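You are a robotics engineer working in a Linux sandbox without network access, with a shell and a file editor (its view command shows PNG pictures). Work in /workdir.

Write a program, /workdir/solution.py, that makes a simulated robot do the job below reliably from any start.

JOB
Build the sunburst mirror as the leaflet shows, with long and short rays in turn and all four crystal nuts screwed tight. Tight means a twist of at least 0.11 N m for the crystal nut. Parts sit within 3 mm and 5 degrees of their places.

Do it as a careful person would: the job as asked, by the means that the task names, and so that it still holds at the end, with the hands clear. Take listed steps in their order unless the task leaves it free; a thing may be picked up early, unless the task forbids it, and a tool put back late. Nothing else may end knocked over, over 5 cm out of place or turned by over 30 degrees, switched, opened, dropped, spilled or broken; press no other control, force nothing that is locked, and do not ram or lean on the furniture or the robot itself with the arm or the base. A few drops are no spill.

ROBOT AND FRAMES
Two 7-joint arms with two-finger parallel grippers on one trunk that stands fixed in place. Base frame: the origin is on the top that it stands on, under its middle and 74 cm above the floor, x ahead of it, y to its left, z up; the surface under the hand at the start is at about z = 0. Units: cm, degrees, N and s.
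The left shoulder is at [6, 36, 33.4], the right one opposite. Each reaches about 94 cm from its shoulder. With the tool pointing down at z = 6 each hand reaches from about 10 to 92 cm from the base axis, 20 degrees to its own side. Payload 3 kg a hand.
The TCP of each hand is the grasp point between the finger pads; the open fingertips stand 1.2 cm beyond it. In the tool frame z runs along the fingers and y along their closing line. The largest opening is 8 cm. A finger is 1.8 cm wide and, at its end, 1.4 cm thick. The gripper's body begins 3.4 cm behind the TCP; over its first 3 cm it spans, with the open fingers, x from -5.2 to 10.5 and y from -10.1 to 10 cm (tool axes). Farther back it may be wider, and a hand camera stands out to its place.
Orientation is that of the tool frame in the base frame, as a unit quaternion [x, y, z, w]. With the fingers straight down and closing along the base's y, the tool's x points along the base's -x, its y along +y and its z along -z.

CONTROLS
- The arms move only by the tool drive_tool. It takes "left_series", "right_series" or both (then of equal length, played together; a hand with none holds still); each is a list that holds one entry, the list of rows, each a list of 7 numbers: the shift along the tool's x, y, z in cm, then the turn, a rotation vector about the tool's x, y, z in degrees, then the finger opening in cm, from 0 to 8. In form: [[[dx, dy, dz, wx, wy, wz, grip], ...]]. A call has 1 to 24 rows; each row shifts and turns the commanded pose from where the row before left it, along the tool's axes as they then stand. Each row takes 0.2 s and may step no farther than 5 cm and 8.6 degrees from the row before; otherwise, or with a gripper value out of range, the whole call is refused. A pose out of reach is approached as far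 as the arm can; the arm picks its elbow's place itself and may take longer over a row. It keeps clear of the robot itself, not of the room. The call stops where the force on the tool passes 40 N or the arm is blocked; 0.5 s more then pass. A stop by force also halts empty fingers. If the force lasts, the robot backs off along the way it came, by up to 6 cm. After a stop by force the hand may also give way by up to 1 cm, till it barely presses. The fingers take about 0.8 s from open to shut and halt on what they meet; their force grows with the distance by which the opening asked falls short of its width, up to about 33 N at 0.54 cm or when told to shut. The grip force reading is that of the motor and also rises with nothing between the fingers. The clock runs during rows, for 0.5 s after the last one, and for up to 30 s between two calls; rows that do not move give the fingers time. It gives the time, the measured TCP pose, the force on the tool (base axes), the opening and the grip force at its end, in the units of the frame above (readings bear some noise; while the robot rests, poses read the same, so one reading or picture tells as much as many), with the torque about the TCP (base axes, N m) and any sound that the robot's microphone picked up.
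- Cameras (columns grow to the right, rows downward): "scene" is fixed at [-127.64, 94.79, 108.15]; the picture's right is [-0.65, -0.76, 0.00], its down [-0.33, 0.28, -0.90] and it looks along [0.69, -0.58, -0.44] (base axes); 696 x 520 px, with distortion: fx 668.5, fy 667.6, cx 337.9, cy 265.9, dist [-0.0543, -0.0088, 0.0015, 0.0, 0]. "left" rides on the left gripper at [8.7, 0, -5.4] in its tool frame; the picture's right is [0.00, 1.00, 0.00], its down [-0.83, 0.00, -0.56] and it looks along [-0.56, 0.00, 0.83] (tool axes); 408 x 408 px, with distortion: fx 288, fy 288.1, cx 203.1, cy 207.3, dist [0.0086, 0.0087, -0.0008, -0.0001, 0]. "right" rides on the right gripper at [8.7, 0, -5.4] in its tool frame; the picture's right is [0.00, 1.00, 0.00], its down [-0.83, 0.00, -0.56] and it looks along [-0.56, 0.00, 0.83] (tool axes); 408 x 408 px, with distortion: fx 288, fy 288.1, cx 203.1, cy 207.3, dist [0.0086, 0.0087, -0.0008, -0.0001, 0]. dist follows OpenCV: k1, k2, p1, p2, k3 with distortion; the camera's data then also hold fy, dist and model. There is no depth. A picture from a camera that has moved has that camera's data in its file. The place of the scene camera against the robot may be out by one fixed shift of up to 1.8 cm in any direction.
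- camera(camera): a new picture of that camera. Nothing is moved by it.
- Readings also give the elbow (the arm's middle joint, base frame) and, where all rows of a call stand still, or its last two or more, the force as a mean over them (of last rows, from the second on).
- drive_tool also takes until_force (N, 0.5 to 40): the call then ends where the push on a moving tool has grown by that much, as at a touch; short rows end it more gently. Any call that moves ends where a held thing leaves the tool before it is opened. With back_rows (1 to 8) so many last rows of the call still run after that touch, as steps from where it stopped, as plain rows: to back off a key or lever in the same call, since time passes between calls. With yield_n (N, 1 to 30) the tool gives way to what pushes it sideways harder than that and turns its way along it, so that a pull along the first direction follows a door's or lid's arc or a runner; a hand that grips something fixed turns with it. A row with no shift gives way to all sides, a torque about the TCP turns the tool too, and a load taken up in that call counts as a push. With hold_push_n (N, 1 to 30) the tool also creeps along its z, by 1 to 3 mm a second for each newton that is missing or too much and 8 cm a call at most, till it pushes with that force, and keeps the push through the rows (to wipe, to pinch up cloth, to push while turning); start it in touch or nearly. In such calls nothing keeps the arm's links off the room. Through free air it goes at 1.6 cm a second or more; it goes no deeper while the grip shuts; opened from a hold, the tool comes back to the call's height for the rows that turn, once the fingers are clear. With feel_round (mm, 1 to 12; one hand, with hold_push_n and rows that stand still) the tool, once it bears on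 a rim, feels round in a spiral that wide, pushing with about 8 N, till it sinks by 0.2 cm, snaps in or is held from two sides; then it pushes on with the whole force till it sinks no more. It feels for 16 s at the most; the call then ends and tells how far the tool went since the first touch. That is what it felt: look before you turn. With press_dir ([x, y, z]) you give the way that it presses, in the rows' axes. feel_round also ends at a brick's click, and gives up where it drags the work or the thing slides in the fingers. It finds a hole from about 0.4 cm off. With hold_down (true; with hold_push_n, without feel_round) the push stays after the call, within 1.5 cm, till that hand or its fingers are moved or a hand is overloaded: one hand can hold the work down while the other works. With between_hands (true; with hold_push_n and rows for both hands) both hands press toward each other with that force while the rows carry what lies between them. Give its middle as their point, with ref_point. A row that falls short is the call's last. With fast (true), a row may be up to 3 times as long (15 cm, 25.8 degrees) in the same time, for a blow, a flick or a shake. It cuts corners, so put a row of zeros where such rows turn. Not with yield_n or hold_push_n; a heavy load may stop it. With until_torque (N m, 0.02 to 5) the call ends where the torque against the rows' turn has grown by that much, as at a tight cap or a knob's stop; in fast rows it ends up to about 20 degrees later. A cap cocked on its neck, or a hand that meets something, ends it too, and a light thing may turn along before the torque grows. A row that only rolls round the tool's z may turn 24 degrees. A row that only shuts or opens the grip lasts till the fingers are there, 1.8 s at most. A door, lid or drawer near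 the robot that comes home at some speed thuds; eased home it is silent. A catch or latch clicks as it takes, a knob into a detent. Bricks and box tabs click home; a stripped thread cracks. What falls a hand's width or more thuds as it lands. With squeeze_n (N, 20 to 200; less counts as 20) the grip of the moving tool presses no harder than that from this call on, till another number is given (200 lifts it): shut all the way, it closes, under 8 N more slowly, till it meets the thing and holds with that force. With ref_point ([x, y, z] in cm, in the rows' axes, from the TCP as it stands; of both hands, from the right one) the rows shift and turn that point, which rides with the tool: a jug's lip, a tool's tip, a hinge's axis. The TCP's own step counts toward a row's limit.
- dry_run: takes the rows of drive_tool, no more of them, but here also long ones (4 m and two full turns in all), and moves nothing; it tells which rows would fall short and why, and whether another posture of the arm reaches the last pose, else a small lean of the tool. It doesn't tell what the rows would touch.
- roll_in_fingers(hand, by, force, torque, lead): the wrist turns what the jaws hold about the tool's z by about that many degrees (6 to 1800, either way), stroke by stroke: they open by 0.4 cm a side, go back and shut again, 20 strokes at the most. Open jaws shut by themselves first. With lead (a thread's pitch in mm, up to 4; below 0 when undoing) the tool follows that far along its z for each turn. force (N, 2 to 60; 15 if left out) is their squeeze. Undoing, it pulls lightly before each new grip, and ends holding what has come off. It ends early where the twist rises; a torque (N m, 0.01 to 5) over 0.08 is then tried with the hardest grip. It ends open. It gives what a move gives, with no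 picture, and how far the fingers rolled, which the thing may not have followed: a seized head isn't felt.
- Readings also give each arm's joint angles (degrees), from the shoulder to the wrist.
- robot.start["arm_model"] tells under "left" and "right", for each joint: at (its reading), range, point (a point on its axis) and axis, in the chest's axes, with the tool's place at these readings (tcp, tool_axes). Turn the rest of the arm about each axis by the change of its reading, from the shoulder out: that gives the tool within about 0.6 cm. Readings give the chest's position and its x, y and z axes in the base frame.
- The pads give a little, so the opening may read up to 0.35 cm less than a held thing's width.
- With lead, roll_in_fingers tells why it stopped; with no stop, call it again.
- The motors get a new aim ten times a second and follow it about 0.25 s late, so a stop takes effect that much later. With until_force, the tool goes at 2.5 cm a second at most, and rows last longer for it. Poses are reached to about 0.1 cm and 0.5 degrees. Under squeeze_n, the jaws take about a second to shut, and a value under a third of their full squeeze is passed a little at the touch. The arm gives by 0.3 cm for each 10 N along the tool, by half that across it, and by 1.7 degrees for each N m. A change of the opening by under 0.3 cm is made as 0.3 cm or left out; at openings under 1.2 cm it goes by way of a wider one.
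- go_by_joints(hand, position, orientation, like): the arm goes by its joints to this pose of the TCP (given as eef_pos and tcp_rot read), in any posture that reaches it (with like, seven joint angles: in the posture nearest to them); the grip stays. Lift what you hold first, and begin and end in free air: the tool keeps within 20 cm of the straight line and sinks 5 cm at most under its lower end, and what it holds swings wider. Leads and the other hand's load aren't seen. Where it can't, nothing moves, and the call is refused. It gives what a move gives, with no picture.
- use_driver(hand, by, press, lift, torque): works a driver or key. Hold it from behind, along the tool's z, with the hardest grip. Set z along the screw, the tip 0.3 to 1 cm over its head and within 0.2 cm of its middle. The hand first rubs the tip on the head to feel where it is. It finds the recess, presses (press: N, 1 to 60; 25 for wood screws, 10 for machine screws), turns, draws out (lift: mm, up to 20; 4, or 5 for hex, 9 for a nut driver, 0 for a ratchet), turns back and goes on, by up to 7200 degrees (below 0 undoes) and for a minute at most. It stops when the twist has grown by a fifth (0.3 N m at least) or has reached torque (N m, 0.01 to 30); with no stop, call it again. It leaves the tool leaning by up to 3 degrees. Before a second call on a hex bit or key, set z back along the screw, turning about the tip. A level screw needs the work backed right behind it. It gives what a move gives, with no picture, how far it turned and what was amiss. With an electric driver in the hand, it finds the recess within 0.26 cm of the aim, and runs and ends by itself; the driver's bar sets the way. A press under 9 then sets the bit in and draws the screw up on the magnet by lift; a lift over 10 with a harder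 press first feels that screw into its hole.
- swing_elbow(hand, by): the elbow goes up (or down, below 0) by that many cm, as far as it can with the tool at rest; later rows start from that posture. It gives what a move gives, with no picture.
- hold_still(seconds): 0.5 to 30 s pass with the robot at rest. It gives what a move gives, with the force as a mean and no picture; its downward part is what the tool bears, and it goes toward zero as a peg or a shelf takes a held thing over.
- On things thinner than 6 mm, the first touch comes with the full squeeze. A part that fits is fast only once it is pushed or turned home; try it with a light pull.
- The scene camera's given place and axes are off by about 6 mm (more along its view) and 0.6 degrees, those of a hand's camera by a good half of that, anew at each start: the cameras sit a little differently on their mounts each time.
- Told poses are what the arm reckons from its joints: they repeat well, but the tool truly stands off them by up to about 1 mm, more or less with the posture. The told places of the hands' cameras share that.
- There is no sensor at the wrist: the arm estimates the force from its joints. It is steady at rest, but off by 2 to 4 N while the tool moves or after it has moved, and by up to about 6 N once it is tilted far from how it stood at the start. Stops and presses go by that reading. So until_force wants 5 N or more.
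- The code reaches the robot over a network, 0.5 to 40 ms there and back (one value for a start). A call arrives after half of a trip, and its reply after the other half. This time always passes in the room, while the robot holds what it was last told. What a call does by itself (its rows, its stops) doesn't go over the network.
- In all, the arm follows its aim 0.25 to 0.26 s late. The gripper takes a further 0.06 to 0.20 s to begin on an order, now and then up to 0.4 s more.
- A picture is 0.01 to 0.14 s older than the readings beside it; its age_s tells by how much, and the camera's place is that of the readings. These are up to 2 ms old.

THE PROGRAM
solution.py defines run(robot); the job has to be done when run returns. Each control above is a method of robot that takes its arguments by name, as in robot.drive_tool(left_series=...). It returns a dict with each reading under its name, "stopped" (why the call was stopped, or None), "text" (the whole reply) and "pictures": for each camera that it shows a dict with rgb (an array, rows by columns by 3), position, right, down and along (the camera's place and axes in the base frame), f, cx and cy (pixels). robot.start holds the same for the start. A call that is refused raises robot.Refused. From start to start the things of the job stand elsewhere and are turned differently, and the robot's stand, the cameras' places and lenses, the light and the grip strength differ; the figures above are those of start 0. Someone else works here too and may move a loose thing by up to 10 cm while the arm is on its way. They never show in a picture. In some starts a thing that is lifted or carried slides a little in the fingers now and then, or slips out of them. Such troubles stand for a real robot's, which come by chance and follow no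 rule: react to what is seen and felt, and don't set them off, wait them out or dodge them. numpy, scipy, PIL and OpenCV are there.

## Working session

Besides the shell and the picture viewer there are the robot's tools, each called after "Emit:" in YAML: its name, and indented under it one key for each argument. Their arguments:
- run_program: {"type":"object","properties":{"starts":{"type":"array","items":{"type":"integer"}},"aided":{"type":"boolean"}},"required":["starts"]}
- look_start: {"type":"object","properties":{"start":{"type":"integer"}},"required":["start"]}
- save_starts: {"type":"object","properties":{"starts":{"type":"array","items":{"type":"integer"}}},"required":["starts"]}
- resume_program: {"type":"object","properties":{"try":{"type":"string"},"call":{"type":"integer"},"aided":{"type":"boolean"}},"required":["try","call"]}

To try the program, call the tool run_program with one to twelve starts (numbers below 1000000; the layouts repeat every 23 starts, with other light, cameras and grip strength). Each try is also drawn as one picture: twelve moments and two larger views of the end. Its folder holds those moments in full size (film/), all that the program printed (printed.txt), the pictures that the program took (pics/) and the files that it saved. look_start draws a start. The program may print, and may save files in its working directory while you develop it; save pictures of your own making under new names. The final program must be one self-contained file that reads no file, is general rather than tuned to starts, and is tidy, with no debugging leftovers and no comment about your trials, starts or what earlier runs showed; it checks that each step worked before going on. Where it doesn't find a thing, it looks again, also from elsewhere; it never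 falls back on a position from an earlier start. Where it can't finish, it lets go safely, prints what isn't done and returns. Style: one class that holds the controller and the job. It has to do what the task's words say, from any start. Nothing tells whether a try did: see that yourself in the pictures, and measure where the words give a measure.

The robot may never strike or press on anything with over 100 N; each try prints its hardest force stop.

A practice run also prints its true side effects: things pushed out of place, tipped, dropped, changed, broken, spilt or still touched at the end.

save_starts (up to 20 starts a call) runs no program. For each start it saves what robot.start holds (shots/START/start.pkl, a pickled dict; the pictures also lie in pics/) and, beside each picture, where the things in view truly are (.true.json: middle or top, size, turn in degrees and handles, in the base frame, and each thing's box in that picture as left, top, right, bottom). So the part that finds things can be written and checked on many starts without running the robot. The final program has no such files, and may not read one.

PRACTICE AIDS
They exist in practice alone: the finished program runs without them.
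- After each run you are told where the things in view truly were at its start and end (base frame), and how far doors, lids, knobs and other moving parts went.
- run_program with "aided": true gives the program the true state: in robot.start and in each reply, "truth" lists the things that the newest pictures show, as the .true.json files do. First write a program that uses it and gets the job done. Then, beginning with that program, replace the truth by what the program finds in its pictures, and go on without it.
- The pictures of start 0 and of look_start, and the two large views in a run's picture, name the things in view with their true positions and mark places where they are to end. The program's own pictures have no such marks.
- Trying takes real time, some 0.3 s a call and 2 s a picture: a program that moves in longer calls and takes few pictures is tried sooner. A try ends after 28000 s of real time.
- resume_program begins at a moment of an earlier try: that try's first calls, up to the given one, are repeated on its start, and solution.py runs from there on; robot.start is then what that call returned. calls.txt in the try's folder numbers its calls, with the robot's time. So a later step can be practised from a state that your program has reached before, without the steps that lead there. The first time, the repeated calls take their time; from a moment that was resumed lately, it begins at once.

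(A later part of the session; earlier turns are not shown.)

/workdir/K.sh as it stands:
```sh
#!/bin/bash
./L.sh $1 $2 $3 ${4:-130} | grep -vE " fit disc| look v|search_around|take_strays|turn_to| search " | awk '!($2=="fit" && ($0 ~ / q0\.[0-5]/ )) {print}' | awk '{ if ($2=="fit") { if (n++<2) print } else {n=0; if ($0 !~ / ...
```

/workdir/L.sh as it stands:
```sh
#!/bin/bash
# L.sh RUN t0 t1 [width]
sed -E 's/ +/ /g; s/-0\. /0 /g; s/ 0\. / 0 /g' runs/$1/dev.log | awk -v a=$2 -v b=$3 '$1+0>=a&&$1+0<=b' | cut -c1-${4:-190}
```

Emit:
run_program:
  starts: [224,225,226,227,228,229,230,231,232,233,234,235]

```text
start 224: the program ran to its end; ended at 1990 s after 981 calls; force stops 0; side effects: none; picture: runs/041_start224/film.png
truly, at the start (base frame, cm): backing disc middle [27.8, 19.0, 1.7], turned -86.0 degrees; long gold ray middle [17.7, 38.7, 0.6], turned 98.0 degrees; short silver ray middle [22.4, 42.0, 0.6], turned 85.0 degrees; long gold ray middle [27.5, 43.5, 0.6], turned 89.0 degrees; short silver ray middle [31.4, 43.7, 0.6], turned 85.0 degrees; long gold ray middle [37.2, 45.6, 0.6], turned 88.0 degrees; short silver ray middle [42.8, 38.2, 0.6], turned 86.0 degrees; long gold ray middle [12.3, 3.5, 0.6], turned -100.0 degrees; short silver ray middle [19.8, -1.8, 0.6], turned -98.0 degrees; long gold ray middle [27.1, -3.8, 0.6], turned -83.0 degrees; short silver ray middle [32.8, -7.6, 0.6], turned -91.0 degrees; long gold ray middle [37.8, -5.8, 0.6], turned -89.0 degrees; short silver ray middle [42.7, -5.3, 0.6], turned -97.0 degrees; gold-rimmed mirror middle [38.0, -25.9, 0.8], turned -85.0 degrees; copper bezel middle [27.1, 63.1, 0.8], turned -119.0 degrees; crystal nut middle [15.4, -20.0, 1.6], turned -92.0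 degrees
truly, at the end (base frame, cm): backing disc middle [34.4, -12.9, 1.7], turned -93.0 degrees; long gold ray middle [35.0, -2.9, 1.2], turned 87.0 degrees; short silver ray middle [30.6, -5.3, 1.2], turned 116.0 degrees; long gold ray middle [25.4, -17.4, 1.2], turned -153.0 degrees; short silver ray middle [39.1, -5.7, 1.2], turned 57.0 degrees; long gold ray middle [43.4, -8.4, 1.2], turned 27.0 degrees; short silver ray middle [25.8, -12.5, 1.2], turned 178.0 degrees; long gold ray middle [25.9, -7.4, 1.2], turned 147.0 degrees; short silver ray middle [38.2, -20.5, 1.2], turned -64.0 degrees; long gold ray middle [33.9, -23.0, 1.2], turned -93.0 degrees; short silver ray middle [43.0, -13.4, 1.2], turned -4.0 degrees; long gold ray middle [42.8, -18.4, 1.2], turned -33.0 degrees; short silver ray middle [29.8, -20.0, 1.2], turned -123.0 degrees; gold-rimmed mirror middle [34.5, -12.9, 2.6], turned -1.0 degrees; copper bezel middle [34.4, -13.0, 2.9], turned 177.0 degrees; crystal nut middle [35.6, -18.5, 4.1], turned 151.0 degrees
t 1990.1 fitted 18 cpu 68

start 225: the program ran to its end; ended at 2084 s after 925 calls; force stops 0; side effects: none; picture: runs/041_start225/film.png
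truly, at the start (base frame, cm): backing disc middle [30.7, -34.2, 1.7], turned -63.0 degrees; long gold ray middle [16.1, -10.0, 0.6], turned 70.0 degrees; short silver ray middle [10.5, -16.5, 0.6], turned 93.0 degrees; long gold ray middle [27.7, -7.4, 0.6], turned 85.0 degrees; short silver ray middle [33.4, -12.4, 0.6], turned 89.0 degrees; long gold ray middle [37.2, -9.2, 0.6], turned 87.0 degrees; short silver ray middle [42.0, -10.6, 0.6], turned 77.0 degrees; long gold ray middle [14.8, -60.8, 0.6], turned -124.0 degrees; short silver ray middle [22.2, -56.7, 0.6], turned -89.0 degrees; long gold ray middle [28.7, -62.0, 0.6], turned -90.0 degrees; short silver ray middle [32.2, -56.9, 0.6], turned -90.0 degrees; long gold ray middle [36.5, -56.1, 0.6], turned -102.0 degrees; short silver ray middle [44.8, -57.6, 0.6], turned -62.0 degrees; gold-rimmed mirror middle [42.1, -75.2, 0.8], turned -88.0 degrees; copper bezel middle [40.9, 8.9, 0.8], turned -75.0 degrees; crystal nut middle [21.7, -64.4, 1.6], turned -111.0 degrees
truly, at the end (base frame, cm): backing disc middle [33.7, 6.8, 1.7], turned -17.0 degrees; long gold ray middle [36.6, 16.4, 1.2], turned 73.0 degrees; short silver ray middle [27.4, 1.0, 1.2], turned -137.0 degrees; long gold ray middle [30.8, -2.8, 1.2], turned -107.0 degrees; short silver ray middle [25.5, 9.3, 1.2], turned 163.0 degrees; long gold ray middle [26.8, 14.2, 1.2], turned 133.0 degrees; short silver ray middle [40.0, 12.6, 1.2], turned 43.0 degrees; long gold ray middle [23.9, 4.6, 1.2], turned -168.0 degrees; short silver ray middle [35.5, -1.5, 1.2], turned -78.0 degrees; long gold ray middle [40.5, -0.5, 1.2], turned -47.0 degrees; short silver ray middle [31.8, 15.2, 1.2], turned 103.0 degrees; long gold ray middle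 [43.4, 9.1, 1.2], turned 13.0 degrees; short silver ray middle [41.8, 4.3, 1.2], turned -17.0 degrees; gold-rimmed mirror middle [33.7, 6.8, 2.6], turned 11.0 degrees; copper bezel middle [33.7, 6.8, 2.9], turned -17.0 degrees; crystal nut middle [28.0, 7.0, 4.1], turned 29.0 degrees
t 2083.8 fitted 18 cpu 54

start 226: the program ran to its end; ended at 1790 s after 814 calls; force stops 0; side effects: none; picture: runs/041_start226/film.png
truly, at the start (base frame, cm): backing disc middle [29.0, -29.0, 1.7], turned -100.0 degrees; long gold ray middle [28.6, -6.8, 0.6], turned 86.0 degrees; short silver ray middle [32.2, -9.1, 0.6], turned 90.0 degrees; long gold ray middle [36.9, -7.3, 0.6], turned 83.0 degrees; short silver ray middle [42.2, -6.2, 0.6], turned 110.0 degrees; long gold ray middle [12.7, -52.2, 0.6], turned -96.0 degrees; short silver ray middle [23.6, -58.6, 0.6], turned -95.0 degrees; long gold ray middle [19.1, -51.4, 0.6], turned -85.0 degrees; short silver ray middle [31.3, -62.0, 0.6], turned -102.0 degrees; long gold ray middle [27.1, -53.6, 0.6], turned -91.0 degrees; short silver ray middle [37.7, -50.3, 0.6], turned -59.0 degrees; gold-rimmed mirror middle [41.6, -73.7, 0.8], turned -84.0 degrees; copper bezel middle [33.3, 12.0, 0.8], turned -123.0 degrees; crystal nut middle [12.1, -64.6, 1.6], turned -72.0 degrees; crystal nut middle [17.7, -70.2, 1.6], turned -63.0 degrees; crystal nut middle [21.6, -75.0, 1.6], turned -95.0 degrees
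truly, at the end (base frame, cm): backing disc middle [24.8, 9.5, 1.7], turned -98.0 degrees; long gold ray middle [32.8, 3.4, 1.2], turned -38.0 degrees; short silver ray middle [33.3, 8.4, 1.2], turned -7.0 degrees; long gold ray middle [26.2, 19.5, 1.2], turned 82.0 degrees; short silver ray middle [30.0, 16.3, 1.2], turned 52.0 degrees; long gold ray middle [34.1, 13.3, 1.2], turned 22.0 degrees; short silver ray middle [21.7, 17.4, 1.2], turned 112.0 degrees; long gold ray middle [23.4, -0.4, 1.2], turned -98.0 degrees; short silver ray middle [19.6, 2.7, 1.2], turned -128.0 degrees; long gold ray middle [15.5, 5.8, 1.2], turned -158.0 degrees; short silver ray middle [16.4, 10.7, 1.2], turned 171.0 degrees; long gold ray middle [16.9, 15.7, 1.2], turned 142.0 degrees; short silver ray middle [28.1, 1.5, 1.2], turned -68.0 degrees; gold-rimmed mirror middle [24.7, 9.5, 2.6], turned 20.0 degrees; copper bezel middle [24.8, 9.4, 2.9], turned 172.0 degrees; crystal nut middle [25.5, 3.8, 4.1], turned 153.0 degrees
t 1790.1 fitted 18 cpu 51

start 227: the program ran to its end; ended at 1722 s after 777 calls; force stops 0; side effects: none; picture: runs/041_start227/film.png
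truly, at the start (base frame, cm): backing disc middle [29.3, 24.9, 1.7], turned -75.0 degrees; short silver ray middle [22.7, 54.2, 0.6], turned 84.0 degrees; long gold ray middle [26.8, 45.3, 0.6], turned 93.0 degrees; short silver ray middle [31.1, 54.6, 0.6], turned 98.0 degrees; long gold ray middle [36.7, 53.6, 0.6], turned 78.0 degrees; short silver ray middle [44.9, 43.9, 0.6], turned 68.0 degrees; long gold ray middle [10.1, 1.0, 0.6], turned -106.0 degrees; short silver ray middle [22.8, 4.7, 0.6], turned -85.0 degrees; long gold ray middle [28.2, -0.6, 0.6], turned -97.0 degrees; short silver ray middle [32.8, 3.0, 0.6], turned -91.0 degrees; long gold ray middle [37.4, -0.5, 0.6], turned -91.0 degrees; short silver ray middle [41.8, 6.3, 0.6], turned -79.0 degrees; gold-rimmed mirror middle [48.2, -12.6, 0.8], turned -121.0 degrees; crystal nut middle [18.1, -12.3, 1.6], turned -61.0 degrees; crystal nut middle [26.5, -20.7, 1.6], turned -66.0 degrees; crystal nut middle [22.3, -7.7, 1.6], turned -107.0 degrees
truly, at the end (base frame, cm): backing disc middle [43.1, 64.1, 1.7], turned -33.0 degrees; long gold ray middle [33.0, 64.6, 1.2], turned 177.0 degrees; short silver ray middle [50.8, 68.1, 1.2], turned 27.0 degrees; long gold ray middle [48.5, 72.6, 1.2], turned 57.0 degrees; short silver ray middle [50.3, 59.5, 1.2], turned -32.0 degrees; long gold ray middle [53.2, 63.7, 1.2], turned -3.0 degrees; short silver ray middle [43.5, 72.7, 1.2], turned 88.0 degrees; long gold ray middle [37.7, 55.7, 1.2], turned -123.0 degrees; short silver ray middle [35.5, 60.2, 1.2], turned -152.0 degrees; long gold ray middle [38.5, 73.1, 1.2], turned 117.0 degrees; short silver ray middle [35.9, 68.8, 1.2], turned 147.0 degrees; long gold ray middle [47.8, 55.2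, 1.2], turned -62.0 degrees; short silver ray middle [42.7, 55.6, 1.2], turned -93.0 degrees; gold-rimmed mirror middle [43.1, 64.2, 2.6], turned -36.0 degrees; copper bezel middle [43.1, 64.2, 2.9], turned -123.0 degrees; crystal nut middle [48.5, 62.4, 4.1], turned -91.0 degrees
t 1722.2 fitted 18 cpu 54

start 228: the program ran to its end; ended at 1441 s after 809 calls; force stops 1, the hardest at 40 N; side effects: none; picture: runs/041_start228/film.png
truly, at the start (base frame, cm): backing disc middle [26.4, 18.1, 1.7], turned -80.0 degrees; short silver ray middle [18.2, 36.3, 0.6], turned 123.0 degrees; long gold ray middle [27.5, 41.8, 0.6], turned 90.0 degrees; short silver ray middle [31.7, 42.4, 0.6], turned 98.0 degrees; long gold ray middle [36.1, 43.6, 0.6], turned 97.0 degrees; short silver ray middle [40.9, 48.5, 0.6], turned 96.0 degrees; long gold ray middle [10.9, -1.0, 0.6], turned -100.0 degrees; short silver ray middle [23.7, -2.4, 0.6], turned -94.0 degrees; long gold ray middle [17.4, -3.3, 0.6], turned -70.0 degrees; short silver ray middle [32.3, -6.1, 0.6], turned -76.0 degrees; long gold ray middle [27.7, -5.5, 0.6], turned -90.0 degrees; short silver ray middle [46.0, 0.2, 0.6], turned -66.0 degrees; gold-rimmed mirror middle [40.7, -17.9, 0.8], turned -93.0 degrees; copper bezel middle [32.2, 66.6, 0.8], turned -104.0 degrees; crystal nut middle [10.9, -16.2, 1.6], turned -60.0 degrees; crystal nut middle [11.1, -24.2, 1.6], turned -120.0 degrees
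truly, at the end (base frame, cm): backing disc middle [41.4, -6.3, 1.7], turned -72.0 degrees; long gold ray middle [34.0, 0.5, 1.2], turned 138.0 degrees; short silver ray middle [33.1, -4.4, 1.2], turned 168.0 degrees; long gold ray middle [31.9, -9.4, 1.2], turned -162.0 degrees; short silver ray middle [47.2, 0.0, 1.2], turned 48.0 degrees; long gold ray middle [51.0, -3.2, 1.2], turned 18.0 degrees; short silver ray middle [38.8, 1.8, 1.2], turned 108.0 degrees; long gold ray middle [43.6, 3.6, 1.2], turned 78.0 degrees; short silver ray middle [35.7, -12.6, 1.2], turned -132.0 degrees; long gold ray middle [48.9, -13.0, 1.2], turned -42.0 degrees; short silver ray middle [49.8, -8.1, 1.2], turned -12.0 degrees; long gold ray middle [39.4, -16.1, 1.2], turned -102.0 degrees; short silver ray middle [44.1, -14.5, 1.2], turned -72.0 degrees; gold-rimmed mirror middle [41.4, -6.3, 2.7], turned -44.0 degrees; copper bezel middle [41.4, -6.3, 3.0], turned -163.0 degrees; crystal nut middle [44.5, -11.1, 4.2], turned -103.0 degrees
RuntimeError: a nut lies where it can't be reached
t 1440.9 fitted 17 cpu 67

start 229: the program ran to its end; ended at 1665 s after 738 calls; force stops 0; side effects: none; picture: runs/041_start229/film.png
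truly, at the start (base frame, cm): backing disc middle [30.3, -30.4, 1.7], turned -64.0 degrees; short silver ray middle [15.8, -8.0, 0.6], turned 91.0 degrees; long gold ray middle [27.2, -8.6, 0.6], turned 88.0 degrees; short silver ray middle [31.3, -8.3, 0.6], turned 91.0 degrees; long gold ray middle [36.3, -7.4, 0.6], turned 89.0 degrees; short silver ray middle [39.8, -9.1, 0.6], turned 87.0 degrees; long gold ray middle [15.7, -60.2, 0.6], turned -93.0 degrees; short silver ray middle [22.7, -52.1, 0.6], turned -92.0 degrees; long gold ray middle [27.3, -58.8, 0.6], turned -99.0 degrees; short silver ray middle [32.2, -56.2, 0.6], turned -87.0 degrees; long gold ray middle [36.4, -58.9, 0.6], turned -82.0 degrees; short silver ray middle [41.8, -56.3, 0.6], turned -92.0 degrees; gold-rimmed mirror middle [46.1, -73.2, 0.8], turned -104.0 degrees; copper bezel middle [20.5, 9.4, 0.8], turned -69.0 degrees; crystal nut middle [20.1, -65.5, 1.6], turned -114.0 degrees; crystal nut middle [10.2, -78.4, 1.6], turned -103.0 degrees
truly, at the end (base frame, cm): backing disc middle [47.0, 3.6, 1.7], turned -40.0 degrees; long gold ray middle [40.6, -4.1, 1.2], turned -130.0 degrees; short silver ray middle [40.5, 9.1, 1.2], turned 140.0 degrees; long gold ray middle [53.5, 11.3, 1.2], turned 50.0 degrees; short silver ray middle [48.5, 12.0, 1.2], turned 80.0 degrees; long gold ray middle [56.9, 1.9, 1.2], turned -10.0 degrees; short silver ray middle [55.1, 6.6, 1.2], turned 20.0 degrees; long gold ray middle [37.1, 5.3, 1.2], turned 170.0 degrees; short silver ray middle [39.0, 0.6, 1.2], turned -160.0 degrees; long gold ray middle [50.5, -5.8, 1.2], turned -70.0 degrees; short silver ray middle [53.5, -1.9, 1.2], turned -40.0 degrees; long gold ray middle [43.6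, 13.0, 1.2], turned 110.0 degrees; short silver ray middle [45.6, -4.8, 1.2], turned -101.0 degrees; gold-rimmed mirror middle [47.1, 3.7, 2.6], turned -55.0 degrees; copper bezel middle [47.2, 3.6, 2.9], turned -130.0 degrees; crystal nut middle [41.9, 6.0, 4.1], turned 9.0 degrees
t 1664.5 fitted 18 cpu 43

start 230: the program ran to its end; ended at 1894 s after 870 calls; force stops 0; side effects: none; picture: runs/041_start230/film.png
truly, at the start (base frame, cm): backing disc middle [28.7, -44.5, 1.7], turned -92.0 degrees; long gold ray middle [17.9, -26.0, 0.6], turned 106.0 degrees; short silver ray middle [23.9, -16.4, 0.6], turned 81.0 degrees; long gold ray middle [28.1, -17.4, 0.6], turned 94.0 degrees; short silver ray middle [33.3, -22.8, 0.6], turned 91.0 degrees; long gold ray middle [37.6, -18.9, 0.6], turned 88.0 degrees; short silver ray middle [43.0, -30.3, 0.6], turned 97.0 degrees; long gold ray middle [15.0, -58.8, 0.6], turned -95.0 degrees; short silver ray middle [20.9, -62.8, 0.6], turned -85.0 degrees; long gold ray middle [26.7, -65.4, 0.6], turned -93.0 degrees; short silver ray middle [30.4, -62.4, 0.6], turned -86.0 degrees; long gold ray middle [36.4, -68.5, 0.6], turned -97.0 degrees; short silver ray middle [41.5, -66.5, 0.6], turned -84.0 degrees; gold-rimmed mirror middle [36.7, -85.5, 0.8], turned -112.0 degrees; copper bezel middle [27.0, 0.4, 0.8], turned -57.0 degrees; crystal nut middle [28.8, -74.8, 1.6], turned -54.0 degrees
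truly, at the end (base frame, cm): backing disc middle [27.6, -0.3, 1.7], turned -106.0 degrees; long gold ray middle [37.3, -3.0, 1.2], turned -16.0 degrees; short silver ray middle [21.8, 5.9, 1.2], turned 134.0 degrees; long gold ray middle [25.3, 9.4, 1.2], turned 103.0 degrees; short silver ray middle [30.0, 7.9, 1.2], turned 74.0 degrees; long gold ray middle [34.9, 6.7, 1.2], turned 44.0 degrees; short silver ray middle [25.3, -8.6, 1.2], turned -106.0 degrees; long gold ray middle [20.4, -7.3, 1.2], turned -136.0 degrees; short silver ray middle [19.2, -2.4, 1.2], turned -166.0 degrees; long gold ray middle [30.1, -10.0, 1.2], turned -76.0 degrees; short silver ray middle [35.9, 1.7, 1.2], turned 13.0 degrees; long gold ray middle [18.0, 2.5, 1.2], turned 164.0 degrees; short silver ray middle [33.6, -6.5, 1.2], turned -46.0 degrees; gold-rimmed mirror middle [27.6, -0.4, 2.6], turned -14.0 degrees; copper bezel middle [27.7, -0.3, 2.9], turned -16.0 degrees; crystal nut middle [21.9, -0.2, 4.1], turned 116.0 degrees
t 1894.0 fitted 18 cpu 63

start 231: the program ran to its end; ended at 1772 s after 834 calls; force stops 0; side effects: none; picture: runs/041_start231/film.png
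truly, at the start (base frame, cm): backing disc middle [25.9, -29.7, 1.7], turned -63.0 degrees; long gold ray middle [15.1, -6.4, 0.6], turned 68.0 degrees; short silver ray middle [21.9, -4.8, 0.6], turned 90.0 degrees; long gold ray middle [27.8, -8.6, 0.6], turned 92.0 degrees; short silver ray middle [31.6, -8.2, 0.6], turned 91.0 degrees; long gold ray middle [36.6, -7.0, 0.6], turned 99.0 degrees; short silver ray middle [41.6, -9.5, 0.6], turned 89.0 degrees; short silver ray middle [23.3, -51.6, 0.6], turned -92.0 degrees; long gold ray middle [28.1, -60.5, 0.6], turned -99.0 degrees; short silver ray middle [32.6, -53.7, 0.6], turned -90.0 degrees; long gold ray middle [36.3, -61.5, 0.6], turned -95.0 degrees; short silver ray middle [41.8, -58.9, 0.6], turned -83.0 degrees; gold-rimmed mirror middle [46.6, -73.9, 0.8], turned -80.0 degrees; copper bezel middle [30.5, 13.7, 0.8], turned -113.0 degrees; crystal nut middle [19.0, -60.0, 1.6], turned -122.0 degrees; crystal nut middle [26.8, -80.4, 1.6], turned -91.0 degrees
truly, at the end (base frame, cm): backing disc middle [45.6, 4.8, 1.7], turned -43.0 degrees; long gold ray middle [35.8, 7.1, 1.2], turned 167.0 degrees; short silver ray middle [47.6, 13.1, 1.2], turned 77.0 degrees; long gold ray middle [52.5, 12.2, 1.2], turned 47.0 degrees; long gold ray middle [55.4, 2.5, 1.2], turned -13.0 degrees; short silver ray middle [51.9, -1.0, 1.2], turned -43.0 degrees; long gold ray middle [38.9, -2.7, 1.2], turned -130.0 degrees; short silver ray middle [37.5, 2.3, 1.2], turned -163.0 degrees; long gold ray middle [48.6, -4.8, 1.2], turned -73.0 degrees; short silver ray middle [39.5, 10.6, 1.2], turned 137.0 degrees; long gold ray middle [42.8, 14.4, 1.2], turned 107.0 degrees; short silver ray middle [43.7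, -3.5, 1.2], turned -104.0 degrees; gold-rimmed mirror middle [45.7, 4.8, 2.6], turned -35.0 degrees; copper bezel middle [45.8, 4.8, 2.9], turned -133.0 degrees; crystal nut middle [50.7, 2.1, 4.1], turned 175.0 degrees; crystal nut middle [43.0, -0.2, 4.1], turned 117.0 degrees
t 1772.2 fitted 18 cpu 67

start 232: the program ran to its end; ended at 1765 s after 788 calls; force stops 0; side effects: none; picture: runs/041_start232/film.png
truly, at the start (base frame, cm): backing disc middle [26.1, -35.0, 1.7], turned -121.0 degrees; long gold ray middle [16.0, -10.4, 0.6], turned 104.0 degrees; short silver ray middle [21.5, -12.7, 0.6], turned 99.0 degrees; long gold ray middle [27.2, -7.0, 0.6], turned 97.0 degrees; short silver ray middle [32.1, -10.4, 0.6], turned 95.0 degrees; long gold ray middle [36.4, -11.2, 0.6], turned 98.0 degrees; short silver ray middle [49.4, -10.0, 0.6], turned 79.0 degrees; long gold ray middle [8.0, -57.6, 0.6], turned -111.0 degrees; short silver ray middle [22.5, -55.6, 0.6], turned -83.0 degrees; long gold ray middle [26.9, -60.1, 0.6], turned -90.0 degrees; short silver ray middle [30.9, -57.3, 0.6], turned -79.0 degrees; long gold ray middle [37.2, -57.2, 0.6], turned -94.0 degrees; short silver ray middle [41.2, -56.9, 0.6], turned -90.0 degrees; gold-rimmed mirror middle [38.6, -73.1, 0.8], turned -118.0 degrees; copper bezel middle [26.1, 12.4, 0.8], turned -112.0 degrees; crystal nut middle [21.5, -71.0, 1.6], turned -90.0 degrees
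truly, at the end (base frame, cm): backing disc middle [30.7, -2.5, 1.7], turned -112.0 degrees; long gold ray middle [34.4, 6.8, 1.2], turned 68.0 degrees; short silver ray middle [37.3, 2.8, 1.2], turned 39.0 degrees; long gold ray middle [40.6, -1.1, 1.2], turned 8.0 degrees; short silver ray middle [22.7, 0.6, 1.2], turned 159.0 degrees; long gold ray middle [24.5, 5.4, 1.2], turned 128.0 degrees; short silver ray middle [29.5, 5.9, 1.2], turned 98.0 degrees; long gold ray middle [27.0, -11.9, 1.2], turned -112.0 degrees; short silver ray middle [31.9, -11.0, 1.2], turned -82.0 degrees; long gold ray middle [20.7, -4.0, 1.2], turned -172.0 degrees; short silver ray middle [38.6, -5.7, 1.2], turned -21.0 degrees; long gold ray middle [36.8, -10.4, 1.2], turned -52.0 degrees; short silver ray middle [24.0, -7.8, 1.2], turned -142.0 degrees; gold-rimmed mirror middle [30.6, -2.5, 2.6], turned -20.0 degrees; copper bezel middle [30.6, -2.5, 2.9], turned 158.0 degrees; crystal nut middle [31.3, 3.1, 4.1], turned -20.0 degrees
t 1764.6 fitted 18 cpu 46

start 233: the program ran to its end; ended at 1712 s after 767 calls; force stops 0; side effects: none; picture: runs/041_start233/film.png
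truly, at the start (base frame, cm): backing disc middle [30.9, -39.6, 1.7], turned -91.0 degrees; long gold ray middle [15.9, -19.0, 0.6], turned 76.0 degrees; long gold ray middle [37.0, -19.3, 0.6], turned 92.0 degrees; short silver ray middle [41.8, -19.2, 0.6], turned 69.0 degrees; long gold ray middle [12.0, -68.8, 0.6], turned -104.0 degrees; short silver ray middle [16.8, -68.6, 0.6], turned -89.0 degrees; long gold ray middle [27.2, -60.1, 0.6], turned -91.0 degrees; short silver ray middle [30.9, -57.0, 0.6], turned -92.0 degrees; long gold ray middle [36.7, -64.2, 0.6], turned -86.0 degrees; short silver ray middle [41.3, -63.4, 0.6], turned -104.0 degrees; gold-rimmed mirror middle [43.0, -83.6, 0.8], turned -76.0 degrees; copper bezel middle [30.9, -2.1, 0.8], turned -85.0 degrees; crystal nut middle [11.5, -80.9, 1.6], turned -94.0 degrees; crystal nut middle [14.0, -86.2, 1.6], turned -52.0 degrees; crystal nut middle [25.7, -77.6, 1.6], turned -113.0 degrees; crystal nut middle [32.9, -75.9, 1.6], turned -113.0 degrees
truly, at the end (base frame, cm): backing disc middle [40.9, -4.3, 1.7], turned -122.0 degrees; long gold ray middle [32.1, -9.0, 1.2], turned -152.0 degrees; short silver ray middle [36.5, -11.6, 1.2], turned -121.0 degrees; long gold ray middle [41.2, 5.9, 1.2], turned 88.0 degrees; short silver ray middle [45.4, 3.0, 1.2], turned 58.0 degrees; long gold ray middle [49.8, 0.5, 1.2], turned 28.0 degrees; short silver ray middle [49.4, -4.5, 1.2], turned -1.0 degrees; long gold ray middle [32.4, 1.0, 1.2], turned 149.0 degrees; short silver ray middle [36.8, 3.2, 1.2], turned 119.0 degrees; long gold ray middle [40.6, -14.3, 1.2], turned -92.0 degrees; short silver ray middle [45.0, -11.7, 1.2], turned -61.0 degrees; long gold ray middle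 [49.5, -9.6, 1.2], turned -32.0 degrees; short silver ray middle [32.3, -4.0, 1.2], turned 178.0 degrees; gold-rimmed mirror middle [40.9, -4.3, 2.6], turned 8.0 degrees; copper bezel middle [40.9, -4.2, 2.9], turned -122.0 degrees; crystal nut middle [46.4, -5.9, 4.1], turned -140.0 degrees
t 1711.9 fitted 18 cpu 49

start 234: the program ran to its end; ended at 1718 s after 789 calls; force stops 0; side effects: none; picture: runs/041_start234/film.png
truly, at the start (base frame, cm): backing disc middle [23.9, -34.9, 1.7], turned -86.0 degrees; short silver ray middle [25.0, -17.6, 0.6], turned 84.0 degrees; short silver ray middle [34.5, -16.9, 0.6], turned 112.0 degrees; long gold ray middle [37.3, -4.9, 0.6], turned 87.0 degrees; short silver ray middle [42.9, -11.6, 0.6], turned 73.0 degrees; long gold ray middle [12.6, -57.1, 0.6], turned -122.0 degrees; short silver ray middle [22.8, -57.1, 0.6], turned -65.0 degrees; long gold ray middle [28.6, -60.5, 0.6], turned -84.0 degrees; short silver ray middle [32.2, -56.9, 0.6], turned -90.0 degrees; long gold ray middle [36.3, -58.3, 0.6], turned -80.0 degrees; short silver ray middle [41.2, -56.9, 0.6], turned -90.0 degrees; gold-rimmed mirror middle [36.2, -75.5, 0.8], turned -82.0 degrees; copper bezel middle [21.5, 8.3, 0.8], turned -80.0 degrees; crystal nut middle [7.5, -66.2, 1.6], turned -86.0 degrees; crystal nut middle [16.0, -68.9, 1.6], turned -82.0 degrees; crystal nut middle [22.5, -66.3, 1.6], turned -122.0 degrees
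truly, at the end (base frame, cm): backing disc middle [46.8, -2.9, 1.7], turned -47.0 degrees; long gold ray middle [37.3, 0.2, 1.2], turned 162.0 degrees; short silver ray middle [55.2, -1.0, 1.2], turned 12.0 degrees; long gold ray middle [54.2, 3.9, 1.2], turned 43.0 degrees; short silver ray middle [41.0, 3.4, 1.2], turned 133.0 degrees; long gold ray middle [56.4, -5.9, 1.2], turned -18.0 degrees; short silver ray middle [49.4, 5.3, 1.2], turned 72.0 degrees; long gold ray middle [39.5, -9.7, 1.2], turned -137.0 degrees; short silver ray middle [38.5, -4.7, 1.2], turned -167.0 degrees; long gold ray middle [44.7, 6.9, 1.2], turned 103.0 degrees; short silver ray middle [52.6, -9.2, 1.2], turned -48.0 degrees; long gold ray middle [49.0, -12.7, 1.2], turned -78.0 degrees; short silver ray middle [44.3, -11.1, 1.2], turned -108.0 degrees; gold-rimmed mirror middle [46.9, -3.0, 2.6], turned -11.0 degrees; copper bezel middle [46.9, -2.9, 2.9], turned -138.0 degrees; crystal nut middle [51.6, -5.9, 4.1], turned -129.0 degrees
t 1717.8 fitted 18 cpu 49

start 235: the program ran to its end; ended at 1853 s after 894 calls; force stops 1, the hardest at 40 N; side effects: none; picture: runs/041_start235/film.png
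truly, at the start (base frame, cm): backing disc middle [30.1, -30.3, 1.7], turned -84.0 degrees; short silver ray middle [22.1, -10.1, 0.6], turned 65.0 degrees; long gold ray middle [28.8, -8.0, 0.6], turned 87.0 degrees; short silver ray middle [35.8, -8.1, 0.6], turned 96.0 degrees; long gold ray middle [47.1, -11.9, 0.6], turned 67.0 degrees; short silver ray middle [41.5, -5.7, 0.6], turned 91.0 degrees; long gold ray middle [15.4, -55.9, 0.6], turned -59.0 degrees; short silver ray middle [22.4, -60.5, 0.6], turned -99.0 degrees; long gold ray middle [26.5, -51.9, 0.6], turned -90.0 degrees; short silver ray middle [31.2, -54.2, 0.6], turned -97.0 degrees; long gold ray middle [37.3, -57.8, 0.6], turned -91.0 degrees; short silver ray middle [43.2, -50.4, 0.6], turned -93.0 degrees; gold-rimmed mirror middle [36.5, -72.4, 0.8], turned -98.0 degrees; copper bezel middle [23.5, 9.0, 0.8], turned -97.0 degrees; crystal nut middle [6.8, -65.1, 1.6], turned -128.0 degrees; crystal nut middle [19.2, -81.0, 1.6], turned -60.0 degrees
truly, at the end (base frame, cm): backing disc middle [45.5, -6.7, 1.7], turned -47.0 degrees; long gold ray middle [38.1, -13.5, 1.2], turned -137.0 degrees; short silver ray middle [51.2, -13.1, 1.2], turned -50.0 degrees; long gold ray middle [52.9, 0.1, 1.2], turned 43.0 degrees; short silver ray middle [48.0, 1.4, 1.2], turned 72.0 degrees; long gold ray middle [55.1, -9.7, 1.2], turned -17.0 degrees; short silver ray middle [53.8, -4.7, 1.2], turned 16.0 degrees; long gold ray middle [35.9, -3.8, 1.2], turned 163.0 degrees; short silver ray middle [37.1, -8.6, 1.2], turned -167.0 degrees; long gold ray middle [43.2, 3.1, 1.2], turned 103.0 degrees; short silver ray middle [39.7, -0.4, 1.2], turned 133.0 degrees; long gold ray middle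 [47.6, -16.7, 1.2], turned -79.0 degrees; short silver ray middle [42.9, -14.9, 1.2], turned -108.0 degrees; gold-rimmed mirror middle [45.5, -6.7, 2.6], turned -25.0 degrees; copper bezel middle [45.5, -6.7, 2.9], turned -138.0 degrees; crystal nut middle [42.4, -11.6, 4.1], turned 59.0 degrees
t 1853.3 fitted 18 cpu 60
```

```bash
cd /workdir && cat ev.py | head -50; python ev.py 041_start2{24,25,26,27,28,29,30,31,32,33,34,35} 2>&1 | cut -c1-250; grep -n "40\b.*N\|passes\|limit at" runs/041_start2{28,35}/dev.log | cut -c1-330 | head
```

```text
"""short event list of a run: only the unusual things"""
import sys,re
for r in sys.argv[1:]:
    print('==',r);out=[]
    for l in open(f'runs/{r}/dev.log'):
        l=re.sub(' +',' ',l.strip());t=l.split(' ')[0]
        m=re.match(r'[\d.]+ (<?\w+)(.*)',l)
        if m and m[1] in('park','search','draw_out','slide_disc','find_disc','survey','rise','free_up','add','tighten','turn_over'):
            out.append(m[1][:5]+('' if m[1]!='add' else m[2][1])+'@%d'%float(t))
        elif m and m[1][0]=='<' and m[2].startswith(' False') and m[1] not in('<pick','<line_up'): out.append('!'+m[1][1:8])
        elif 'passed its limit' in l: out.append('F'+re.search(r'limit at (\d+)',l)[1])
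        elif 'blocked' in l: out.append('BLK')
    print(re.sub(r'(add\w@\d+ )(?:add\w@\d+ )+(add\w@\d+)',r'\1.. \2',' '.join(out)))
== 041_start224
surve@8 rise@78 park@99 park@117 rise@130 park@146 rise@160 park@179 rise@194 park@212 rise@228 park@244 BLK rise@264 park@281 slide@301 find_@332 addl@352 rise@352 addl@391 rise@391 addl@423 rise@423 addl@460 rise@460 park@479 addl@489 addl@510 park
== 041_start225
surve@9 park@82 park@102 park@121 rise@138 !roll_ov park@155 rise@170 park@187 rise@197 park@215 slide@226 find_@257 addl@276 rise@276 park@299 addl@309 addl@338 searc@340 !recogni addl@344 addl@364 rise@364 addl@402 rise@402 addl@437 rise@437 park@4
== 041_start226
surve@10 rise@75 park@91 park@109 park@128 park@145 park@163 slide@175 find_@204 addl@222 .. addl@265 rise@265 park@284 addl@291 addl@317 park@328 addl@337 addl@354 rise@354 park@375 addl@384 addl@409 rise@409 free_@428 draw_@428 searc@446 addl@449 p
== 041_start227
surve@8 rise@78 park@103 park@121 rise@131 park@148 rise@163 park@180 BLK slide@202 find_@235 addl@253 addl@277 rise@277 addl@306 rise@306 addl@343 rise@343 addl@380 free_@382 park@392 addl@402 rise@402 free_@410 draw_@410 searc@429 addl@432 park@441
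== 041_start228
surve@7 rise@80 park@101 park@116 park@133 BLK rise@154 park@173 park@191 slide@202 find_@231 addl@250 .. addl@297 rise@297 addl@331 rise@331 park@350 addl@361 addl@382 free_@383 draw_@383 F40 searc@400 addl@406 rise@406 free_@416 draw_@416 searc@433
== 041_start229
surve@8 park@83 park@97 park@116 rise@126 park@141 slide@152 find_@181 addl@198 .. addl@245 rise@245 addl@281 rise@281 addl@315 rise@315 park@336 addl@344 addl@369 rise@369 park@388 addl@397 .. adds@439 rise@439 adds@471 rise@471 adds@504 adds@524 ri
== 041_start230
surve@9 park@83 park@100 park@120 park@137 park@155 rise@167 free_@176 draw_@176 searc@197 park@211 slide@225 find_@256 addl@274 rise@274 addl@308 addl@329 rise@329 addl@368 rise@368 addl@402 rise@402 addl@444 rise@444 park@468 addl@478 adds@500 rise
== 041_start231
surve@7 rise@71 park@89 park@108 park@126 park@143 park@161 slide@174 find_@204 addl@222 .. addl@264 rise@264 addl@301 rise@301 addl@336 addl@356 rise@356 park@378 addl@387 adds@413 rise@413 adds@447 adds@466 rise@466 adds@497 rise@497 adds@534 rise@
== 041_start232
surve@9 rise@73 park@89 park@106 park@123 park@141 park@161 park@179 slide@190 find_@221 addl@240 .. addl@299 rise@299 addl@334 rise@334 addl@370 rise@370 park@394 addl@403 adds@428 rise@428 adds@468 .. adds@507 rise@507 adds@543 rise@543 park@559 ad
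== 041_start233
surve@9 park@83 park@101 rise@110 park@129 rise@139 park@156 rise@169 park@189 slide@205 find_@235 addl@253 rise@253 addl@294 rise@294 addl@328 rise@328 addl@364 rise@364 addl@399 rise@399 addl@438 rise@438 park@457 addl@467 .. adds@528 rise@528 adds
== 041_start234
surve@9 rise@73 park@90 park@107 park@123 rise@134 park@151 rise@161 park@178 slide@188 find_@219 addl@237 .. addl@279 rise@279 addl@314 rise@314 addl@350 park@360 addl@367 addl@385 rise@385 park@405 addl@416 adds@436 rise@436 adds@472 adds@493 rise@
== 041_start235
surve@7 rise@71 park@87 park@103 park@119 park@137 slide@149 find_@176 addl@195 addl@217 rise@217 addl@247 rise@247 searc@267 addl@272 addl@297 rise@297 park@315 addl@324 addl@347 rise@347 park@367 addl@377 addl@400 rise@400 free_@412 draw_@412 searc
runs/041_start228/dev.log:422: 395.4         .253 drive 2 (10.77,1.12,2.57 y-146.7 t10.2) w0.63 F [-0.4, -0.5, 1.6] T 0.01 q [ 20  32 163  18 -87] stopped in row 2 (left hand): the force on the tool passed its limit at 40 N (the readings are from after the stop); the commanded pose is now the measured one
runs/041_start228/dev.log:613: 544.1     .344 swing  (35.66,-0.75,7.12 y137.7 t0.7) w2.40 F [-0.2, -1.4, 1.1] T 0.03 q [  18   14  141  -12 -162]  | left hand out of reach, approached as far as the arm can: row 1 stops so far: 2, the hardest at 40 N
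runs/041_start228/dev.log:1186: 965.4       .599 roll_  (46.49,-3.34,5.82 y145.1 t0.6) w3.18 F [-0.5, -1.9, 0.1] T 0.0 q [  42   46  120  -50 -138]  | stops so far: 2, the hardest at 40 N fingers rolled: 360.0 strokes: 3
runs/041_start228/dev.log:1188: 993.5       .601 roll_  (46.45,-3.33,5.81 y145.1 t0.1) w3.18 F [0.2, -0.9, 1.8] T 0.04 q [  41   44  120  -48 -139]  | stops so far: 2, the hardest at 40 N fingers rolled: 360.0 strokes: 3
runs/041_start228/dev.log:1190:1021.9       .603 roll_  (46.41,-3.31,5.65 y144.8 t0.1) w3.18 F [-1.2, -1.7, 2.5] T 0.02 q [  41   43  120  -48 -140]  | stops so far: 2, the hardest at 40 N fingers rolled: 360.0 strokes: 3
runs/041_start228/dev.log:1192:1049.4       .605 roll_  (46.39,-3.21,5.65 y144.6 t0.5) w3.18 F [0.1, -0.9, 1.4] T 0.12 q [  40   43  120  -47 -140]  | stops so far: 2, the hardest at 40 N fingers rolled: 360.0 strokes: 3
runs/041_start228/dev.log:1194:1076.9       .607 roll_  (46.33,-3.21,5.49 y144.3 t0.4) w3.18 F [-0.9, 0.6, 1.8] T 0.12 q [  41   43  120  -47 -141]  | stops so far: 2, the hardest at 40 N fingers rolled: 360.0 strokes: 3
runs/041_start228/dev.log:1266:1132.1       .632 roll_  (38.49,-1.54,5.84 y-169.7 t0.2) w3.27 F [-1.0, -0.1, -1.0] T 0.01 q [  25   23  136  -25 -103]  | stops so far: 2, the hardest at 40 N fingers rolled: 360.0 strokes: 3
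runs/041_start228/dev.log:1268:1160.1       .634 roll_  (38.43,-1.55,5.84 y-170.2 t0.3) w3.24 F [-0.4, -1.4, 3.1] T 0.05 q [ 26  30 135 -32 -98]  | stops so far: 2, the hardest at 40 N fingers rolled: 360.0 strokes: 4
runs/041_start228/dev.log:1270:1188.7       .636 roll_  (38.42,-1.53,5.77 y-170.1 t0.3) w3.24 F [0.5, -1.0, 1.8] T 0.03 q [ 28  34 135 -36 -95]  | stops so far: 2, the hardest at 40 N fingers rolled: 360.0 strokes: 4
```

```bash
cd /workdir && ./K.sh 041_start228 1180 1500 150 | grep -v "<pick\|<add\|<search\|<dismiss\|<recog\|roll_"| tail -70
```

```text
1247.1 <turn_nut False cpu0
1249.3 check_seated nut(38.63,-1.55,3.92 y123.4 t0.4)
1249.3 fit nut q0.91 n66 d [ 0.1 0.11 0 0 -0.01 0.46] (38.25,-1.47,2.60 y123.5 t0.0) 
1249.3 add nut
1249.3 pick nut(11.13,-16.24,0.00 y-0.7 t0.0)
1249.3 rise
1255.4 .646 go_by (35.71,2.06,33.09 y-49.4 t20.2) w3.48 F [0.3, -2.2, 1.3] T 0.01 q [ -4 4 121 0 -1] 
1258.3 .648 go_by (13.39,0.81,30.98 y-78.0 t26.8) w8.01 F [2.6, -0.1, -0.2] T 0.2 q [-14 3 135 0 0] 
1259.3 .649 hold_ (13.44,0.81,30.97 y-77.8 t26.8) w8.01 F [3.3, 0.3, -0.2] T 0.21 q [-14 3 135 1 0] 
1263.1 recognise nut(11.13,-16.24,0.00 y-0.7 t0.0)
1263.1 close_on nut(10.99,-16.31,0.00 y-10.3 t0.0) (0.00,0.00,2.90 y-67.5 t0.0)
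1267.9 .656 drive 2 (10.98,-16.33,2.86 y-78.1 t0.2) w1.98 F [-0.8, 0.0, 2.4] T -0.04 q [ 30 4 130 -6 11] 
1268.8 .657 drive 2 (10.96,-16.31,3.87 y-78.1 t0.2) w1.98 F [0.1, -1.6, -0.9] T 0.07 q [ 28 4 131 -6 11] 
1268.8 put_in
1273.2 .658 drive 18 (44.59,-11.05,7.10 y-124.6 t0.3) w1.98 F [0.0, 0.3, 1.7] T -0.04 q [ 34 13 113 -12 -66] 
1273.2 line_up (1.48,-5.51,2.63 y-75.0 t0.0) 1.8500000000000005 0.4
1273.2 measure_held v152
1273.2 fit nut q0.83 n35 d [ 0.07 -0.05 0.01 0.04 -0.02 -0.13] (44.58,-11.11,4.25 y-57.2 t0.3) 
1273.2 fit nut q0.76 n34 d [-0.04 0.2 0 0 -0.05 -0.11] (44.57,-11.13,4.24 y-57.2 t0.3) 
1274.3 .660 drive 2 (44.66,-10.99,6.86 y-124.1 t0.2) w1.98 F [0.9, -0.9, 3.5] T 0.04 q [ 34 12 114 -12 -65] 
1274.3 line_up (1.48,-5.51,2.63 y-75.0 t0.0) 1.3000000000000005 0.12
1274.3 measure_held v153
1274.3 fit nut q0.81 n36 d [0 -0.01 0 -0.02 -0.01 -0.08] (44.67,-11.04,4.02 y-56.8 t0.2) 
1274.3 fit nut q0.81 n36 d [-0.11 0.24 -0.01 -0.1 -0.03 -0.07] (44.65,-11.07,4.00 y-56.8 t0.2) 
1274.3 sink (1.48,-5.51,2.63 y-75.0 t0.0)
1276.7 .662 drive 8 (44.60,-11.16,6.11 y-124.1 t0.1) w1.98 F [-2.1, -1.0, 8.0] T 0.0 q [ 35 12 113 -13 -65] 
1281.5 .663 drive 5 (44.57,-11.12,5.87 y-124.1 t0.2) w1.95 F [0.0, -1.7, 3.7] T -0.01 q [ 35 12 113 -13 -65] stopped in row 5 (left hand): it sank and
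1281.5 turn_nut nut(44.69,-11.02,4.03 y-56.8 t0.2) 5
1424.6 <turn_nut False cpu0
1426.9 check_seated nut(44.69,-11.02,4.03 y-56.8 t0.2)
1426.9 fit nut q0.92 n66 d [ 0.04 -0.09 0 0. 0 -0.15] (44.49,-11.13,2.62 y-57.2 t0.0) 
1426.9 add nut
1426.9 pick nut(11.27,-24.28,0.00 y-0.3 t0.0)
1426.9 free_up nut(11.27,-24.28,0.00 y-0.3 t0.0)
1426.9 <free_up False cpu0
1426.9 dismiss nut(11.27,-24.28,0.00 y-0.3 t0.0)
1431.7 add nut
1431.7 pick nut(11.13,-24.28,0.00 y39.2 t0.0)
1433.4 free_up nut(11.13,-24.28,0.00 y39.2 t0.0)
1433.4 <free_up False cpu0
1433.4 dismiss nut(11.13,-24.28,0.00 y39.2 t0.0)
1436.3 add nut
1436.3 pick nut(11.11,-24.26,0.00 y32.6 t0.0)
1438.3 free_up nut(11.11,-24.26,0.00 y32.6 t0.0)
1438.3 <free_up False cpu0
1438.3 CHECKPOINT last 684
1438.3 rise
1440.9 Traceback (most recent call last):
1440.9 CHECKPOINT end 685
```

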